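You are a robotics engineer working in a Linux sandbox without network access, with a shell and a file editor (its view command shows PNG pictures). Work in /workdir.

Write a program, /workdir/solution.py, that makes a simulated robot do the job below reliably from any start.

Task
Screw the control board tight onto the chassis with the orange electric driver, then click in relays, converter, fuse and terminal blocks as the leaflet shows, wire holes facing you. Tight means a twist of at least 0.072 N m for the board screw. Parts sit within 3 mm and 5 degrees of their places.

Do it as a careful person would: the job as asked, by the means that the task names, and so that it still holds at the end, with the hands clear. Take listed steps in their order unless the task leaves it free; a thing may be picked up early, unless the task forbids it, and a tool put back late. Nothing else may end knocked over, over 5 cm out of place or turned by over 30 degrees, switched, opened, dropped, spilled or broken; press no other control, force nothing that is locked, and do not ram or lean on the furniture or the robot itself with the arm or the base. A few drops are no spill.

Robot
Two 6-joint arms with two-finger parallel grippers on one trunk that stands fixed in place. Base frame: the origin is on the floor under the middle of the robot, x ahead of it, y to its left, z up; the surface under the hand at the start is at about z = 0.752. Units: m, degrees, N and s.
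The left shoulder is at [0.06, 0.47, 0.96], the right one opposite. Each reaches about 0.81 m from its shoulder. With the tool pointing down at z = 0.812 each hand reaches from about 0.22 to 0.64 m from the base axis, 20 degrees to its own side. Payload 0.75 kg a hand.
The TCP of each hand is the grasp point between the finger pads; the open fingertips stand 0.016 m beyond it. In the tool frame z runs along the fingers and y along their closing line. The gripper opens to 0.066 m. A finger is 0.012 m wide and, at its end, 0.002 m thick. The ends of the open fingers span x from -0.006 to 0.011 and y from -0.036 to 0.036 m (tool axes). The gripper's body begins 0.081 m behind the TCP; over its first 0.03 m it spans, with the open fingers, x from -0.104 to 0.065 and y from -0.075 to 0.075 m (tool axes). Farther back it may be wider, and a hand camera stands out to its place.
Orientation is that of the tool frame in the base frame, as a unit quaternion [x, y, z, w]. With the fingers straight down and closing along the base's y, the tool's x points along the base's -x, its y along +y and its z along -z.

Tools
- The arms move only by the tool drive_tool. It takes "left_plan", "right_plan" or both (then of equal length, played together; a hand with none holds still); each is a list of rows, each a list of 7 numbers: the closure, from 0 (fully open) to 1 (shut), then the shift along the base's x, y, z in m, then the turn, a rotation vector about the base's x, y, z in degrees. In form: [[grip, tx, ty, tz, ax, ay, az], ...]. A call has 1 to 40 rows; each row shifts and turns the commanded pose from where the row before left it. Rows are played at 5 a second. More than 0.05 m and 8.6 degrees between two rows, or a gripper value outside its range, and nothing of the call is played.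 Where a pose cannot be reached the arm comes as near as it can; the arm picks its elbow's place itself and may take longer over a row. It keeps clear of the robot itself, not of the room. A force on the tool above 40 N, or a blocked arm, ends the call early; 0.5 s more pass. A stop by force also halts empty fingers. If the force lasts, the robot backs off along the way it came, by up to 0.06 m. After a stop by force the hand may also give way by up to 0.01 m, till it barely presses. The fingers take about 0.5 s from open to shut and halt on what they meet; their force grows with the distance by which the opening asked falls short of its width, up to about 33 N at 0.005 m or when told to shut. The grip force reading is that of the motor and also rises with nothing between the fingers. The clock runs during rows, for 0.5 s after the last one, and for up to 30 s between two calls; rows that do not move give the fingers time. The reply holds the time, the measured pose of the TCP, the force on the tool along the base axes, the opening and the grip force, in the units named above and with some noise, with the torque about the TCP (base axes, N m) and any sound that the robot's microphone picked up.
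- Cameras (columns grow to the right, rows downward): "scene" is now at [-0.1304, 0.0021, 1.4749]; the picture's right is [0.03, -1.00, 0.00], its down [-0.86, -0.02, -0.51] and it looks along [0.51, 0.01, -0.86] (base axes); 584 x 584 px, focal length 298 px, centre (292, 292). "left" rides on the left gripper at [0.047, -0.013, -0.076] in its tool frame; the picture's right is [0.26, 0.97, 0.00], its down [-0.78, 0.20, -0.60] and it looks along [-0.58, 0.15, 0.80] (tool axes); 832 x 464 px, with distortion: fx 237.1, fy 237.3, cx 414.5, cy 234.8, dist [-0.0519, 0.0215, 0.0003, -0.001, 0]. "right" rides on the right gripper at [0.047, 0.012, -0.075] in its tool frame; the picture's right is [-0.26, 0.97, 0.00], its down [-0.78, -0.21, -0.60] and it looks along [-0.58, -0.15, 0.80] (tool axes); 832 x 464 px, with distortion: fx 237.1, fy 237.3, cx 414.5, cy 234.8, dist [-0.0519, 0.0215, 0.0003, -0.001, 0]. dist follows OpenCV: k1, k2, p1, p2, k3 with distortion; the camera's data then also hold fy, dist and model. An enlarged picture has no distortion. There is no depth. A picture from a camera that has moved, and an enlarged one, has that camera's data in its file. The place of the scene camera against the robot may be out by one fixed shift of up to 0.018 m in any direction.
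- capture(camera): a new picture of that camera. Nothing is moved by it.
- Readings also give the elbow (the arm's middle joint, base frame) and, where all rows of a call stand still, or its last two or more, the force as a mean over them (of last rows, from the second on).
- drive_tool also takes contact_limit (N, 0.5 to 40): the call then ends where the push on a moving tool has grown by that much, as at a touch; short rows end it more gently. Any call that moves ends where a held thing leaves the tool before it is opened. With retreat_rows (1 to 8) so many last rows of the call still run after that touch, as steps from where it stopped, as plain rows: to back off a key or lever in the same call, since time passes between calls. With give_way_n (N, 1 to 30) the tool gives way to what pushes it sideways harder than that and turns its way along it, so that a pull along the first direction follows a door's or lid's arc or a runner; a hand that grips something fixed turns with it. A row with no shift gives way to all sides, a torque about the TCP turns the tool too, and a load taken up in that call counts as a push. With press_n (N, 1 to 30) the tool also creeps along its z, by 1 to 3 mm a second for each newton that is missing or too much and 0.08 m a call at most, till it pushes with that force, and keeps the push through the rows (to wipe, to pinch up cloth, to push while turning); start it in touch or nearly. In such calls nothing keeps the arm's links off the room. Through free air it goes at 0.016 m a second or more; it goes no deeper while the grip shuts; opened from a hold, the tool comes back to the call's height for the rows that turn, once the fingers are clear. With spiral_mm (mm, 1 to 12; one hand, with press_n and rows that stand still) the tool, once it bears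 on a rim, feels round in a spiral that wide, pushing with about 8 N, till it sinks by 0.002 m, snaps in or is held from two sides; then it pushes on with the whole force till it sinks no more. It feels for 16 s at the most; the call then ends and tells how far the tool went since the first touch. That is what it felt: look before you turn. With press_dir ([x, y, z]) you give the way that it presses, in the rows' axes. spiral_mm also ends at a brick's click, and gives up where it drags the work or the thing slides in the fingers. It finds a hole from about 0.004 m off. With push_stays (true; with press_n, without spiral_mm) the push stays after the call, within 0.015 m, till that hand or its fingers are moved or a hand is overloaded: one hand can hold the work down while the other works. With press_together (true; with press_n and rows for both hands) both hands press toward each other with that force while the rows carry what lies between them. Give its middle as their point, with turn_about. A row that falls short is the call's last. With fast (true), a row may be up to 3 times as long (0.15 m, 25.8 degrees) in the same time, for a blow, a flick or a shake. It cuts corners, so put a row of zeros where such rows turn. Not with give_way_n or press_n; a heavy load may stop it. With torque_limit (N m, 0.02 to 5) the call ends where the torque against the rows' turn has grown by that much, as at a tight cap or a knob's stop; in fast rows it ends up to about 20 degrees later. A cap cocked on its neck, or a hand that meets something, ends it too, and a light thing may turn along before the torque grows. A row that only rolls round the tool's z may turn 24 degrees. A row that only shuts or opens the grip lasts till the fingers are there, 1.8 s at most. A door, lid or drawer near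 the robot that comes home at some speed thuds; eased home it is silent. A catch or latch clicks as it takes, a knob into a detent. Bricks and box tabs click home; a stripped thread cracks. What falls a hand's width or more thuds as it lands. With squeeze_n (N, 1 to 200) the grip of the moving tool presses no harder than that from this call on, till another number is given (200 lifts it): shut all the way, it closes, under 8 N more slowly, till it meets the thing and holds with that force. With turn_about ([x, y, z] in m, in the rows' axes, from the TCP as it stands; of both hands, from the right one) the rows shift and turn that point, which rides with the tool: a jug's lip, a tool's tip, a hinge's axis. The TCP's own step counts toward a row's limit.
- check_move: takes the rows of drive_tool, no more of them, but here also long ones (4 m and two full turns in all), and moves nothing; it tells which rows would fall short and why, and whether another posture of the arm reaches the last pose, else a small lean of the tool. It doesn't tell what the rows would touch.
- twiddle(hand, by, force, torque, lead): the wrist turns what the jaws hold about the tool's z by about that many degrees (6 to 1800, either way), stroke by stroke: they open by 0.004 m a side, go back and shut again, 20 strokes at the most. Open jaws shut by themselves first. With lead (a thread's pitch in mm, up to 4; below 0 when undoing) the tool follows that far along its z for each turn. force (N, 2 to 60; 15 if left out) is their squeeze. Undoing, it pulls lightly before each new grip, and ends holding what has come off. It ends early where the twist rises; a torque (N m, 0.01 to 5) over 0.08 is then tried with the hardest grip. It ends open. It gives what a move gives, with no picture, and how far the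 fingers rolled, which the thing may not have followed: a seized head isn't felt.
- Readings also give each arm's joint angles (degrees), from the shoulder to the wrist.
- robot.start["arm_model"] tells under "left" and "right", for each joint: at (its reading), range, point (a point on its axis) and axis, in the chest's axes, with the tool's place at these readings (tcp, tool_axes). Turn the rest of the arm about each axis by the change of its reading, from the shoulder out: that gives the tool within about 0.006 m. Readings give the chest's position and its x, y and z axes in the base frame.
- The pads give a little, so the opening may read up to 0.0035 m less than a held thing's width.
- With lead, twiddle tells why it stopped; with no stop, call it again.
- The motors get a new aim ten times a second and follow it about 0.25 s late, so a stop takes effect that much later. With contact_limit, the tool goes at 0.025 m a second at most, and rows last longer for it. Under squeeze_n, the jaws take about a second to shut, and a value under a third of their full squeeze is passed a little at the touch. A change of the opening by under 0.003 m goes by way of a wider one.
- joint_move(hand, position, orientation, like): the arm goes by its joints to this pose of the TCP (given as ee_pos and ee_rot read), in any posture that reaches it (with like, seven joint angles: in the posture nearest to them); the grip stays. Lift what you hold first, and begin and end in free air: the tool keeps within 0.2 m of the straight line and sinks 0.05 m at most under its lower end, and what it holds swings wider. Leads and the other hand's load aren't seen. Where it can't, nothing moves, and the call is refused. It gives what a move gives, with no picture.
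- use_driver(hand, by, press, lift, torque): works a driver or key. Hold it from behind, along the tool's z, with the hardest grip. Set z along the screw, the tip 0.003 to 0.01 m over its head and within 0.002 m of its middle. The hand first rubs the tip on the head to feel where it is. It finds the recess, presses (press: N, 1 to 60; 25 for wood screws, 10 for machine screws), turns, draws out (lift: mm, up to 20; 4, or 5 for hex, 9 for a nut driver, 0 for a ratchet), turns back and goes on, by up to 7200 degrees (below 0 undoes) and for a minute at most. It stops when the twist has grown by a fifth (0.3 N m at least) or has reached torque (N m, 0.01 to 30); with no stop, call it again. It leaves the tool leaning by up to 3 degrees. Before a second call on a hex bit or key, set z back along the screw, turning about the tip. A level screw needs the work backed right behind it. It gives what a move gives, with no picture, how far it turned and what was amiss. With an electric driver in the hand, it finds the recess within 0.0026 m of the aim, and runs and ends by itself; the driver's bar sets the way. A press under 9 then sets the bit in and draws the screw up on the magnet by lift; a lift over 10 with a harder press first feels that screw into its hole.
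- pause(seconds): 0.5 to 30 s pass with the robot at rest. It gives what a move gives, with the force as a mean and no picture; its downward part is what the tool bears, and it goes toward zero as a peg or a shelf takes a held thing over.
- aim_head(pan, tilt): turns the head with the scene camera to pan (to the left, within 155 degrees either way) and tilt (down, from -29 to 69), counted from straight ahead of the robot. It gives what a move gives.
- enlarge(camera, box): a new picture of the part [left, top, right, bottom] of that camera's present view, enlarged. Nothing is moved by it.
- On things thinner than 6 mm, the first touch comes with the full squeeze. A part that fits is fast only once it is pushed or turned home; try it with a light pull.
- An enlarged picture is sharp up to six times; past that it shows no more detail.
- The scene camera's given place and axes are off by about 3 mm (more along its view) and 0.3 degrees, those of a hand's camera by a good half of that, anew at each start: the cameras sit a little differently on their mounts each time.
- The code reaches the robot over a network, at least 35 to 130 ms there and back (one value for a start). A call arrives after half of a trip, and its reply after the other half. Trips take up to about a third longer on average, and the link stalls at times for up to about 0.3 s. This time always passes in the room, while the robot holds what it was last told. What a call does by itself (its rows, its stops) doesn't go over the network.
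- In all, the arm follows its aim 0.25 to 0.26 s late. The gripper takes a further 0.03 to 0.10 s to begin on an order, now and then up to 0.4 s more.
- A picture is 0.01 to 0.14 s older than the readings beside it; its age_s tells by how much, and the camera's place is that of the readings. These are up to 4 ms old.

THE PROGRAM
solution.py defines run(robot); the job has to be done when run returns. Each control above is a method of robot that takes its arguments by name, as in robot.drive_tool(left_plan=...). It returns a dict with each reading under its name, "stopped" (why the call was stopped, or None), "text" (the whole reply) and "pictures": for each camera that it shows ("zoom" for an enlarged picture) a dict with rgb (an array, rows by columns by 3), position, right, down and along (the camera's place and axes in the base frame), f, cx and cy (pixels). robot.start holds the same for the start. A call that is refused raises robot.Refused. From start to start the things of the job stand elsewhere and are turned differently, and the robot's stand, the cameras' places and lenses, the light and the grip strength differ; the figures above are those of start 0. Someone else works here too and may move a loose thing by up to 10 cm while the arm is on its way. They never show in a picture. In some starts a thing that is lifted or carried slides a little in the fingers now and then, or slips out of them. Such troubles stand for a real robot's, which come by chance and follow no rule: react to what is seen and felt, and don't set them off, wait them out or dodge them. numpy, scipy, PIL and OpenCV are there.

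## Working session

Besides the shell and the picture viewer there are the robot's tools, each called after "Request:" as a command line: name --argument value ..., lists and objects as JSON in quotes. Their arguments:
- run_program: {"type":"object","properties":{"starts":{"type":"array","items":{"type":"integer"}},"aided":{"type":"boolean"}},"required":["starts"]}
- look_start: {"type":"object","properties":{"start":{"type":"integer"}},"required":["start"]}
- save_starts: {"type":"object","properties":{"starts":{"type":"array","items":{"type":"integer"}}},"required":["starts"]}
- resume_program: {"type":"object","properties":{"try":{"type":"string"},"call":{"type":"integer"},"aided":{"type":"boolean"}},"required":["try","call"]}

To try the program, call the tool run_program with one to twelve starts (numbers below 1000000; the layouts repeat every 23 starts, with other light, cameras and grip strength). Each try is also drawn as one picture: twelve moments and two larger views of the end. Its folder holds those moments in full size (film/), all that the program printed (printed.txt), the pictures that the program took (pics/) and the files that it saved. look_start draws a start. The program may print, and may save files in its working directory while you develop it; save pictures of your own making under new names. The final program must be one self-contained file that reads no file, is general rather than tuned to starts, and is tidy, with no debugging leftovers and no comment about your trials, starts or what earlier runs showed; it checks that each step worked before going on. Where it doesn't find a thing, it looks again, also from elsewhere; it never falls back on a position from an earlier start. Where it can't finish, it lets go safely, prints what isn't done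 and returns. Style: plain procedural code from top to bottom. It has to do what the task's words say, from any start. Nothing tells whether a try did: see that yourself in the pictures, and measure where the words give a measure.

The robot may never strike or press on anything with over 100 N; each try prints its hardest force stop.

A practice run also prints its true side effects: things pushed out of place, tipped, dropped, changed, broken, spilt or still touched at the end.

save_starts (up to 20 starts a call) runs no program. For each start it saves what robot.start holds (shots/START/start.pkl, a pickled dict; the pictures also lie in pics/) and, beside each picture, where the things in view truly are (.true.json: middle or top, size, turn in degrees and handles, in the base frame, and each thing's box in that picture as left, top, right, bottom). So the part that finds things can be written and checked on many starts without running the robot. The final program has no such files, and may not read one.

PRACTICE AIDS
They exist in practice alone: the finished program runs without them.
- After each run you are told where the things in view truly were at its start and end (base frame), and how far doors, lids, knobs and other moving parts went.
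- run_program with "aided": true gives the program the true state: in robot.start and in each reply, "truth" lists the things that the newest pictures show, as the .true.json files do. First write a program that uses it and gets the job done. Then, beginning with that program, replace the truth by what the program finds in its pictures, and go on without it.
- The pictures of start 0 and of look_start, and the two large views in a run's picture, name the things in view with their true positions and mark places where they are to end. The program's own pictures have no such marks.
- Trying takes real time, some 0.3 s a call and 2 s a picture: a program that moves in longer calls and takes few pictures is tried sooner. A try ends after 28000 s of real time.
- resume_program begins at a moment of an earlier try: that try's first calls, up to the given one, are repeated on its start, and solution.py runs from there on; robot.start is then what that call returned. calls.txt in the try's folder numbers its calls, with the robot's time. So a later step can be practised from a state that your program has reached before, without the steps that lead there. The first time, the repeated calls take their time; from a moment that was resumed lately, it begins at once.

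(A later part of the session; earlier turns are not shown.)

```bash
cd /workdir && wc -l src/* && cat build.sh final.sh && cat dev/cfg.json && cat src/g_find.py src/z_run.py
```

```text
    82 src/a_geo.py
   134 src/b_arm.py
   267 src/c_vis.py
   158 src/d_models.py
   208 src/e_look.py
   321 src/f_move.py
   350 src/g_find.py
   219 src/h_plan.py
   329 src/i_hand.py
   376 src/j_steps.py
   142 src/z_run.py
  2586 total
#!/bin/bash
# build.sh <dev script>: development build
cd /workdir && cat src/[a-z]_*.py dev/hooks.py "$@" > solution.py && python3 -c "import ast;ast.parse(open('solution.py').read())" && python3 -c "exec(open('solution.py').read())"
#!/bin/bash
cd /workdir && cat src/[a-z]_*.py | grep -v '# DEV$' > solution.py && python3 -c "exec(open('solution.py').read())" && wc -l solution.py && awk 'length>120{print FILENAME": "FNR": "length}' solution.py
{}


# ------------------------------------------------------------------ finding things

def new_thing(kind, frame=None, model=None):
    return {"kind": kind, "frame": frame, "model": model or MODELS[kind], "seat": None, "home": None, "tight": False,
            "marks": np.zeros(2), "tried": [], "shaken": False}


def things_of(job, kind):
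    return [thing for thing in job["things"] if thing["kind"] == kind]


def middle_of(thing):
    return carry(thing["frame"], thing["model"]["middle"])


def lose(job, thing, point):
    """Note that a thing has gone astray near this point."""
    thing.update(frame=None, seat=None, shaken=True)
    job["lost at"][thing["kind"]] = point


def forget(job, thing):
    """Give up a thing's place; one that has been given up twice is passed over in later pictures."""
    job["misses"].append((thing["kind"], middle_of(thing)))
    thing["frame"] = None


def bench_tiles(view):
    """Rows of boxes that cover the bench in the scene camera's view."""
    whole = len(view["free"])
    pixels = np.clip(project(view, [[0.2, 0.72, MAT], [0.2, -0.72, MAT], [0.95, 0, MAT + 0.28]]), 0, whole)
    side = round(whole * view["f"] / 1400)
    counts = np.minimum(np.ceil(np.ptp(pixels, axis=0) / side), whole // side).astype(int)
    left, top = np.clip((pixels.min(0) + pixels.max(0) - counts * side) // 2, 0, whole - counts * side).astype(int)
    return [[[x, y, x + side, y + side] for x in range(left, left + counts[0] * side, side)]
            for y in range(top, top + counts[1] * side, side)]


def bench_picture(job):
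    """The whole bench, put together from enlarged pictures that are evened out by a wide one."""
    wide = job["robot"].capture(camera="scene")["pictures"]["scene"]["rgb"]
    shots = [[job["robot"].enlarge(camera="scene", box=box)["pictures"]["zoom"] for box in row] for row in job["tiles"]]
    rgb = np.vstack([np.hstack([shot["rgb"] * np.float32(wide[y0:y1, x0:x1].mean((0, 1)) / shot["rgb"].mean((0, 1)))
                                for shot, (x0, y0, x1, y1) in zip(*row)]) for row in zip(shots, job["tiles"])])
    if job["gains"] is None:
        job["gains"] = mat_gains(rgb)
    return as_picture(dict(shots[0][0], rgb=rgb), job["scene"]["frame"], job["gains"])


def cut_out(picture, points, most):
    """The part of a picture round the points, reduced to so many pixels a side at most."""
    whole = np.array(picture["free"].shape[::-1])
    pixels = project(picture, points)
    low = np.clip(pixels.min(0) - 16, 0, whole - 32).astype(int)
    high = np.clip(pixels.max(0) + 16, low + 32, whole).astype(int)
    step = int((high - low).max() // most) + 1
    size = np.maximum((high - low) // step, 1)
    part = slice(low[1], low[1] + size[1] * step), slice(low[0], low[0] + size[0] * step)
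    return {"frame": picture["frame"], "f": picture["f"] / step, "centre": (picture["centre"] + 0.5 - low) / step - 0.5,
            **{key: cv2.resize(picture[key][part], size, interpolation=cv2.INTER_AREA) for key in ("rgb", "free")}}


def looks(tones, colour):
    """Where no other colour fits much better than this one."""
    best = np.min([colour_distance(tones, other) for other in COLOURS if other != "metal"], 0)
    return colour_distance(tones, colour) < np.minimum(1.3 * best + 0.05, 0.6)


def bench_grid(step, height):
    x, y = np.meshgrid(np.arange(0.2, 1.0, step), np.arange(-0.74, 0.74, step), indexing="ij")
    return np.stack([x, y, np.full_like(x, height)], -1)


def on_map(cells, points):
    """What a map of the bench, in cells of 4 mm, holds at these points."""
    return sample(cells, (np.asarray(points)[..., 1::-1] - [-0.74, 0.2]) / (4 * MM))


def unexplained(job, picture, but, on_work):
    """Where the picture shows none of the known things but trays; or, with on_work, where it shows their plates."""
    taken, work = np.zeros((2, *picture["free"].shape), np.uint8)
    for thing in standing(job, but):
        boxes = solids_of([thing])
        if thing["kind"] in ("chassis", "board", "board rest", "screw plate"):
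            paint(work, picture, np.vstack([corners(box) for box in boxes]), 1)
            boxes = boxes[1:]
        for box in [] if thing["kind"] == "bench" or "tray" in thing["kind"] else boxes:
            paint(taken, picture, around(corners(box), 2.5 * MM), 1)
    return picture["free"] * ((work == on_work) & (taken == 0))


def patches(rgb, colour, size):
    """Where a picture has this colour. Bare metal of this size (pixels) is told by being brighter than what is round
    it or, seen from close by, paler."""
    if colour != "metal":
        return looks(tone(rgb), colour)
    backdrop = cv2.medianBlur(np.clip(rgb, 0, 255).astype(np.uint8), min(int(size * 0.7), 60) * 2 + 3)
    tint, tint_round = (norm(tone(each)[..., 1:]) for each in (rgb, backdrop))
    paler = (tint < 0.7 * tint_round - 0.04) & (size > 36)
    return ((rgb[..., 0] > 1.15 * backdrop[..., 0] + 9) | paler) & (tint < 0.28)


def likely_spots(job, picture, model, but=(), on_work=False):
    """Places on the bench where the picture has a patch of the model's colour and size, the clearest first."""
    cells = 12
    grid = bench_grid(model["size"] / cells, MAT + model["rests"][0][1] * MM)
    pixels = project(picture, grid)
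    patch = patches(sample(picture["rgb"], pixels), model["colour"], cells)
    patch = np.float32(patch & (sample(unexplained(job, picture, but, on_work), pixels) > 250))
    patch *= on_map(job["bench"], on_level(picture, pixels, MAT))
    near, far = (cv2.GaussianBlur(patch, (0, 0), cells * k, borderType=cv2.BORDER_CONSTANT) for k in (0.36, 1))
    response = near - far * model["small"]
    peaks = (response == cv2.dilate(response, np.ones((7, 7)))) & (response > 0.025)
    peaks &= grid[..., 0] < (0.85 if model["small"] else 1)
    return grid[peaks][np.argsort(-response[peaks])]


def resting_place(job, picture, spot, height):
    """Where the ray to the spot first comes to this height over the mat or something flat on it."""
    pixel, best = project(picture, spot), None
    for centre, half in solids_of(standing(job)):
        point = on_level(picture, pixel, centre[2, 3] + half[2] + height)
        flat = centre[2, 2] > 0.99 and half[:2].min() > 0.019
        if flat and np.all(np.abs(carry(inverse(centre), point))[:2] < half[:2] - 5 * MM):
            best = point if best is None or point[2] > best[2] else best
    return spot if best is None else best


def filling(picture, model, frame, blockers):
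    """How much more of a small thing's outline is filled with its colour than of a band round it."""
    pixel_size = carry(inverse(picture["frame"]), frame[:3, 3])[2] / picture["f"]
    if "patches" not in picture:
        picture["patches"] = patches(picture["rgb"], model["colour"], model["size"] / pixel_size)
    inside, band = np.zeros((2, *picture["free"].shape), np.uint8)
    for box in placed(model["solids"], frame):
        paint(inside, picture, corners(box), 1)
        paint(band, picture, corners((box[0], box[1] + 5 * MM)), 1)
    for box in placed(model["solids"], frame):
        paint(band, picture, corners((box[0], box[1] + 1.5 * MM)), 0)
    shares = []
    for mask in (inside, band):
        rows, columns = np.nonzero(mask & picture["free"])
        some = np.c_[columns, rows][::len(rows) // 300 + 1]
        eye = picture["frame"][:3, 3]
        some = some[~hidden(eye, eye + rays(picture, some) * (norm(frame[:3, 3] - eye) - model["size"]), blockers)]
        shares.append(picture["patches"][some[:, 1], some[:, 0]].sum() / max(len(some), 1))
    return shares[0] - 2 * shares[1]


def rough_frames(job, picture, model, spot, blockers):
    """The few ways of lying near the spot that suit the picture best."""
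    size = model["size"]
    blur = max(1.2, round(size / 14 * picture["f"] / carry(inverse(picture["frame"]), spot)[2], 1))
    steps = sorted(range(-6, 7), key=abs)
    offsets = np.array([pose((x * size / 14, y * size / 14, 0)) for x in steps for y in steps])
    starts = []
    for rotation, height, period in model["rests"]:
        level = on_level(picture, project(picture, spot), MAT + height * MM)
        middle = resting_place(job, picture, spot, height * MM) if model["small"] else level
        ranked = []
        for yaw in range(0, period, 12):
            frames = offsets @ upright(middle, wrap(yaw, period)) @ pose(rotation=rotation) @ pose(-model["middle"])
            scores = rank_frames(picture, model, frames, blur, blockers)
            ranked.append((scores.max(), frames[scores.argmax()]))
        starts += sorted(ranked, key=lambda entry: -entry[0])[:period // 90 + 2]
    least = max(0.1, 0.6 * max(score for score, _ in starts))
    return [fit([picture], model, frame, spread((size * 100, size * 100, 0.05), (0.3, 0.3, 10)),
                (round(2 * blur) + 1, 4, 3), blockers, carry(frame, model["middle"]))["frame"]
            for score, frame in starts if score > least]


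def close_views(pictures, model, spot):
    return [cut_out(picture, around(spot, model["radius"] + model["size"] / 2), 260 if model["small"] else 900)
            for picture in pictures]


def judge(views, model, frame, blockers):
    """Fit the model to the first view. Its merit tells how well all the views bear it out: about 1 or more if the
    thing is there."""
    small, raised_up = model["small"], model["colour"] in ("steel", "board", "orange") and not model["small"]
    sigma = spread(5, (1.5, 1.5, 8)) if raised_up else spread((2, 2, 0.05), (0.2, 0.2, 8))
    fits = []
    for view in views:
        start = fits[0]["frame"] if fits else frame
        found = fit([view], model, start, sigma, (6, 4, 3) if small and not fits else (10, 7, 5, 4, 3), blockers,
                    carry(start, model["middle"]))
        extra = filling(view, model, found["frame"], blockers) if small else 0.35
        extra += 0.15 * (model["colour"] == "metal") + 0.12 * (small and lean_of(start) < 45)
        fits.append(dict(found, merit=found["hits"] / (found["shown"] + 6) + extra))
    weights = [min(each["shown"], 20) + 1 for each in fits]
    return dict(fits[0], merit=np.average([each["merit"] for each in fits], weights=weights))


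def match_near(job, pictures, model, spot, blockers):
    """The best fit of the model near the spot in the first picture, however it lies; the others are witnesses."""
    rough = cut_out(pictures[0], around(spot, model["radius"] + model["size"] / 2), 110 if model["small"] else 260)
    views = close_views(pictures, model, spot)
    fits = [judge(views, model, frame, blockers) for frame in rough_frames(job, rough, model, spot, blockers)]
    return max(fits, key=lambda found: found["merit"], default={"merit": 0})


def read_marks(job, picture, thing):
    """Tell a part's top by its print or screws, and a terminal block's front by its wire holes; turn its frame to
    suit. thing["marks"] sums up how clearly the front and the top have been seen."""
    (centre, half), = solids_of([thing])
    eye, blockers = picture["frame"][:3, 3], blockers_for(job, [thing])
    grid = np.stack(np.meshgrid(*[np.linspace(-0.7, 0.7, 15)] * 2), -1).reshape(-1, 2)
    for i, (axis, marked) in enumerate(((0, -1), (2, 1))):
        side = np.sign((eye - centre[:3, 3]) @ centre[:3, axis])
        points = carry(centre, np.insert(grid, axis, side, 1) * half)
        facing = unit(eye - points.mean(0)) @ centre[:3, axis] * side
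        pixels = project(picture, points)
        shown = (sample(picture["free"], pixels) > 250) & ~hidden(eye, points, blockers)
        if facing > 0.25 and shown.mean() > 0.7:
            shades = tone(sample(picture["rgb"], pixels[shown]))[:, 0]
            plane = np.c_[grid[shown], np.ones(shown.sum())]
            busy = np.ptp(np.percentile(shades - plane @ np.linalg.lstsq(plane, shades, rcond=None)[0], [4, 96]))
            note("marks", thing["kind"], axis, side, facing, busy)  # DEV
            thing["marks"][i] += side * marked * np.clip((busy - 0.3) / 0.15, -1, 1) * min(2 * facing, 1)
    for mark, axis in zip(thing["marks"], (Z, X)):
        if mark < 0:
            thing["frame"] = nudged(thing["frame"], np.r_[0 * Z, thing["frame"][:3, :3] @ axis * np.pi], centre[:3, 3])
    thing["marks"] = np.abs(thing["marks"])


def find_kind(job, picture, kind, most, near=None):
    """The frames of up to so many things of this kind that the picture shows and that aren't known yet: on the mat and
    the trays or, near a given point, on the work itself."""
    model, blockers, fits, chosen = MODELS[kind], blockers_for(job), [], []
    misses = [point for other, point in job["misses"] if other == kind]
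    known = [point for point in misses if (norm(misses - point) < 0.012).sum() > 1]
    known += [middle_of(thing) for thing in standing(job) if thing["model"].get("colour") == model["colour"]]
    spots = likely_spots(job, picture, model, on_work=near is not None)
    if kind == "screw plate":
        spots = [spot for spot in spots if gap(spot[None], obstacles_for(job, but=things_of(job, "bench"))) > 0.008]
    for spot in [spot for spot in spots if near is None or norm((spot - near)[:2]) < 0.16][:5 + 13 * model["small"]]:
        found = match_near(job, [picture], model, spot, blockers)
        note("  try", kind, spot, found.get("hits"), found.get("share"), found["merit"])  # DEV
        if found["merit"] > (0.85 if near is None else 1.05) and found["hits"] > (7 if near is None else 11):
            fits.append(found)
        chosen, taken = [], list(known)
        for found in sorted(fits, key=lambda each: -each["merit"]):
            middle = carry(found["frame"], model["middle"])
            alone = all(norm(middle - point) > 0.55 * model["size"] for point in taken)
            if len(chosen) < most and alone and on_map(job["bench"], middle):
                chosen.append(found)
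                taken.append(middle)
        if len(chosen) == most and chosen[-1]["merit"] > 1.2 and near is None:
            break
    for found in chosen:  # DEV
        note("found", kind, carry(found["frame"], model["middle"]) * 1000, yaw_of(found["frame"]), lean_of(found["frame"]), found["hits"], found["share"], found["merit"])  # DEV
    return [found["frame"] for found in chosen]


def find_missing(job, picture, kinds=MODELS):
    """Look in the picture for each thing whose place isn't known."""
    for kind in kinds:
        missing = [thing for thing in things_of(job, kind) if thing["frame"] is None]
        frames = find_kind(job, picture, kind, len(missing)) if missing else []
        if len(frames) < len(missing) and kind in job["lost at"]:
            frames += find_kind(job, picture, kind, 1, job["lost at"][kind])
        for thing, frame in zip(missing, frames):
            thing["frame"], thing["marks"] = frame, np.zeros(2)
            holder, rest = things_of(job, "holder")[0], things_of(job, "board rest")[0]
            if kind in PARTS:
                read_marks(job, picture, thing)
            elif kind == "chassis":
                level_scene(job, picture, thing)
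            elif kind == "board" and thing["home"] is None and rest["frame"] is None:
                rest["frame"] = upright([*frame[:2, 3], MAT], yaw_of(frame))
            elif kind == "driver" and holder["frame"] is not None and (inverse(holder["frame"]) @ frame)[1, 3] < 0:
                holder["frame"] = holder["frame"] @ upright(0 * Z, 180 * (thing["home"] is None))


def level_scene(job, picture, chassis):
    """The chassis lies level on the mat: that tells how the scene camera truly sits."""
    level = upright([*chassis["frame"][:2, 3], MAT + 12 * MM], wrap(yaw_of(chassis["frame"]), 180))
    seen = chassis["frame"] @ upright(0 * Z, 180 * round((yaw_of(level) - yaw_of(chassis["frame"])) / 180))
    picture["frame"] = job["scene"]["frame"] = level @ inverse(seen) @ picture["frame"]
    chassis["frame"] = level


def map_mat(job, picture):
    """Note where the mat is bare and how far it reaches, in cells of 4 mm."""
    tones = tone(sample(picture["rgb"], project(picture, bench_grid(4 * MM, MAT))))
    job["bare"] = np.uint8(colour_distance(tones, "mat") < 0.17)
    labels = cv2.connectedComponents(cv2.morphologyEx(job["bare"], cv2.MORPH_OPEN, np.ones((11, 11))))[1]
    areas = np.bincount(labels[labels > 0], minlength=1)
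    mat = np.uint8(areas[labels] >= 0.15 * areas.max())
    job["bench"] = cv2.fillConvexPoly(np.zeros_like(mat), cv2.convexHull(cv2.findNonZero(mat)), 1)


def take_stock(job, picture):
    """Check in a picture of the whole bench that the loose things are still in their places, and find the rest."""
    map_mat(job, picture)
    doubtful = []
    for thing in standing(job):
        if thing["kind"] not in ("bench", "chassis") and not thing["seat"]:
            model = thing["model"]
            found = judge(close_views([picture], model, middle_of(thing)), model, thing["frame"], blockers_for(job, [thing]))
            note("stock", thing["kind"], found["hits"], found["shown"], found["merit"])  # DEV
            if found["merit"] < 0.85 and found["shown"] > (12 if model["small"] else 60):
                doubtful.append((thing, thing["frame"]))
    for thing, _ in doubtful:
        thing["frame"] = None
    find_missing(job, picture)
    for thing, frame in doubtful:
        if thing["frame"] is None and thing["kind"] not in HANDLED:
            thing["frame"] = frame


def survey(job):
    for arm in job["arms"]:
        if not arm["load"]:
            park(job, arm)
    picture = bench_picture(job)
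    for arm in job["arms"]:
        mask_arm(picture, arm)
    take_stock(job, picture)
    sketch_all(job, picture)  # DEV


def loose_things(job, kind):
    return [thing for thing in standing(job) if thing["kind"] == kind and not thing["seat"]]


def look_about(job, kind, count):
    """Look with the hands' cameras till so many loose things of this kind are known: where one was lost or else behind
    the chassis, then all over the bench."""
    first = job["lost at"].get(kind, middle_of(things_of(job, "chassis")[0]) + X * 0.13) * [1, 1, 0] + Z * MAT
    points = [np.array([x, y * side, MAT]) for side in (-1, 1) for x, y in (
        (0.4, 0.08), (0.58, 0.08), (0.76, 0.1), (0.76, 0.35), (0.55, 0.33), (0.34, 0.3), (0.38, 0.56), (0.65, 0.58))]
    for point in [first] + sorted(points, key=lambda point: norm(point - first)):
        arm = job["arms"][int(point[1] < 0)]
        q = viewpoint(job, arm, point, 0.25, (75, 62, 50, 40)) if len(loose_things(job, kind)) < count else None
        if q is not None:
            travel(job, arm, q)
            sight(job, arm)
            find_missing(job, hand_picture(job, arm, around(point, 0.15)), [kind])


def hunt(job, kind):
    """Find a loose thing of this kind."""
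    survey(job)
    look_about(job, kind, 1)
    if not loose_things(job, kind):
        job["misses"] = []
        raise Trouble("no " + kind + " is to be seen")


# ------------------------------------------------------------------ the job

def new_job(robot):
    start = robot.start
    job = {"robot": robot, "arms": [new_arm("left", 1, start), new_arm("right", -1, start)], "gains": None,
           "heard": "", "misses": [], "lost at": {}}
    take_readings(job, start)
    for arm in job["arms"]:
        shot = start["pictures"][arm["name"]]
        arm["view"] = as_picture(shot, given_frame(shot))
        arm["mount"] = arm["given mount"] = inverse(chain(arm, arm["q"])[0]) @ given_frame(shot)
        arm["aim"] = arm["q"] - lag(arm, arm["q"], 0)
        arm["park"] = joints_for(arm, pointing(arm, arm["shoulder"] + [0.2, 0.14 * arm["side"], 0.13], 10))
    lowest = min(hand_frame(arm)[2, 3] for arm in job["arms"])
    unseen = {"solids": [solid(0 * Z, (3, 3, min(lowest - 0.05, 0.98)))]}
    counts = {"screw": 4, "blue relay": 2, "yellow relay": 2}
    job["things"] = [new_thing("bench", np.eye(4), unseen)]
    job["things"] += [new_thing(kind) for kind in MODELS for _ in range(counts.get(kind, 1))]
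    return job


def look_round(job):
    """Move the arms out of the way and find the things on the bench."""
    for arm in job["arms"]:
        park(job, arm)
    for pan, tilt in ((0, 50), (8, 44), (-8, 56)):
        job["robot"].aim_head(pan=pan, tilt=tilt)
        shot = job["robot"].capture(camera="scene")["pictures"]["scene"]
        job["scene"] = as_picture(shot, given_frame(shot))
        job["tiles"] = bench_tiles(job["scene"])
        bench = {"solids": [solid(0 * Z, (3, 3, MAT)), solid(0 * Z, (2 * DECK_FRONT, 1.3, DECK_TOP))]}
        job["things"] = [new_thing("bench", np.eye(4), bench)] + [new_thing(old["kind"]) for old in job["things"][1:]]
        survey(job)
        if all(loose_things(job, kind) for kind in ("chassis", "holder")):
            return
    raise Trouble("the chassis or the driver's holder isn't to be seen")


def calibrate(job, arm):
    """Learn how the hand truly lies against its readings, by looking at the chassis from several sides."""
    point = things_of(job, "chassis")[0]["frame"][:3, 3] + Y * 0.03 * arm["side"]
    park(job, other_arm(job, arm))
    mounted, sightings = False, 0
    for slope, spin, reach in ((60, 0, 0.26), (45, 45, 0.22), (45, -45, 0.22), (75, 0, 0.2), (40, 0, 0.3),
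                               (50, 25, 0.26), (50, -25, 0.26), (35, 10, 0.2)):
        q = viewpoint(job, arm, point, reach, (slope, slope - 15), (spin,)) if sightings < 4 else None
        if q is not None:
            travel(job, arm, q)
            fingers = carry(hand_frame(arm), around(Z * 0.005, 0.05))
            mounted = mounted or learn_mount(arm, [hand_picture(job, arm), hand_picture(job, arm, fingers)])
            sightings += mounted and sight(job, arm)
    if sightings < 2:
        raise Trouble("the " + arm["name"] + " hand's camera doesn't make out the chassis")


def put_away(job, arm):
    """Put what the hand holds in a safe place."""
    thing = arm["load"]
    if thing["kind"] == "driver":
        return_driver(job)
    elif thing["kind"] == "board":
        put_down(job, arm, [thing["home"]])
    else:
        measure_load(job, arm)
        room = room_for(job, thing)
        sides = [stops for stops in stops_for(job, thing) if stops and seat_for_load(room, arm, stops)[0] < OUT_OF_REACH]
        put_down(job, arm, (sides + [[thing["home"]]])[0])


def lift_clear(job, arm):
    """Raise a hand that is close to the things on the bench."""
    for _ in range(3):
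        goal = shifted(hand_frame(arm), Z * 0.028)
        if clearance(arm, arm["q"], present_shape(arm), obstacles_for(job)) < 0.012 and line_joints(arm, arm["q"], goal):
            glide(job, arm, goal, learn=False)


def tidy_up(job):
    """After a step has gone wrong: empty the hands and look at the bench anew."""
    for arm in job["arms"]:
        lift_clear(job, arm)
    for arm in job["arms"]:
        if arm["load"]:
            put_away(job, arm)
    if "tiles" in job:
        survey(job)


def attempt(job, name, step, *details):
    """Do a step, and again from a fresh look if it goes wrong; tells whether it is done."""
    for tries in range(6):
        try:
            if tries:
                tidy_up(job)
            step(job, *details)
            return True
        except Exception as trouble:
            print("While trying to", name + ":", trouble)
            if not isinstance(trouble, Trouble): import traceback; traceback.print_exc(file=sys.stdout)  # DEV
            save(job, "trouble")  # DEV
    return False


def set_down_here(job, arm):
    """Lower the load till it touches whatever is under it, and let go."""
    height = lowest_point(arm["load"]["model"], load_frame(arm)) - MAT
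    glide(job, arm, shifted(hand_frame(arm), -Z * height), 0.02, learn=False, contact_limit=8)
    let_go(job, arm)


def stand_down(job):
    """Leave both hands empty and clear of the work."""
    for unload in (put_away, put_away, set_down_here):
        for arm in sorted(job["arms"], key=lambda arm: not arm["load"]):
            try:
                lift_clear(job, arm)
                if arm["load"]:
                    unload(job, arm)
                park(job, arm)
            except Exception as trouble:
                print("While clearing the", arm["name"], "hand:", trouble)


def steps_of(job):
    steps = [("find the things", look_round)]
    steps += [("calibrate the " + arm["name"] + " hand", calibrate, arm) for arm in job["arms"][::-1]]
    steps += [("fetch out what is hard to reach", fetch_out), ("seat the board", seat_board)]
    steps += [(f"set a screw at {hole}", set_screw, hole) for hole in SCREW_HOLES]
    steps += [(f"tighten the screw at {hole}", tighten, hole) for hole in SCREW_HOLES[::-1]]
    steps += [("put the driver back", return_driver)]
    return steps + [(f"click in the {kind} at {x, y}", click_in, kind, x, y) for kind, x, y in SOCKETS]


def run(robot):
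    job = new_job(robot)
    steps = steps_of(job)
    while steps and attempt(job, *steps[0]):
        steps.pop(0)
    stand_down(job)
    print("Not done: " + "; ".join(step[0] for step in steps) if steps else "The control unit is put together.")
```

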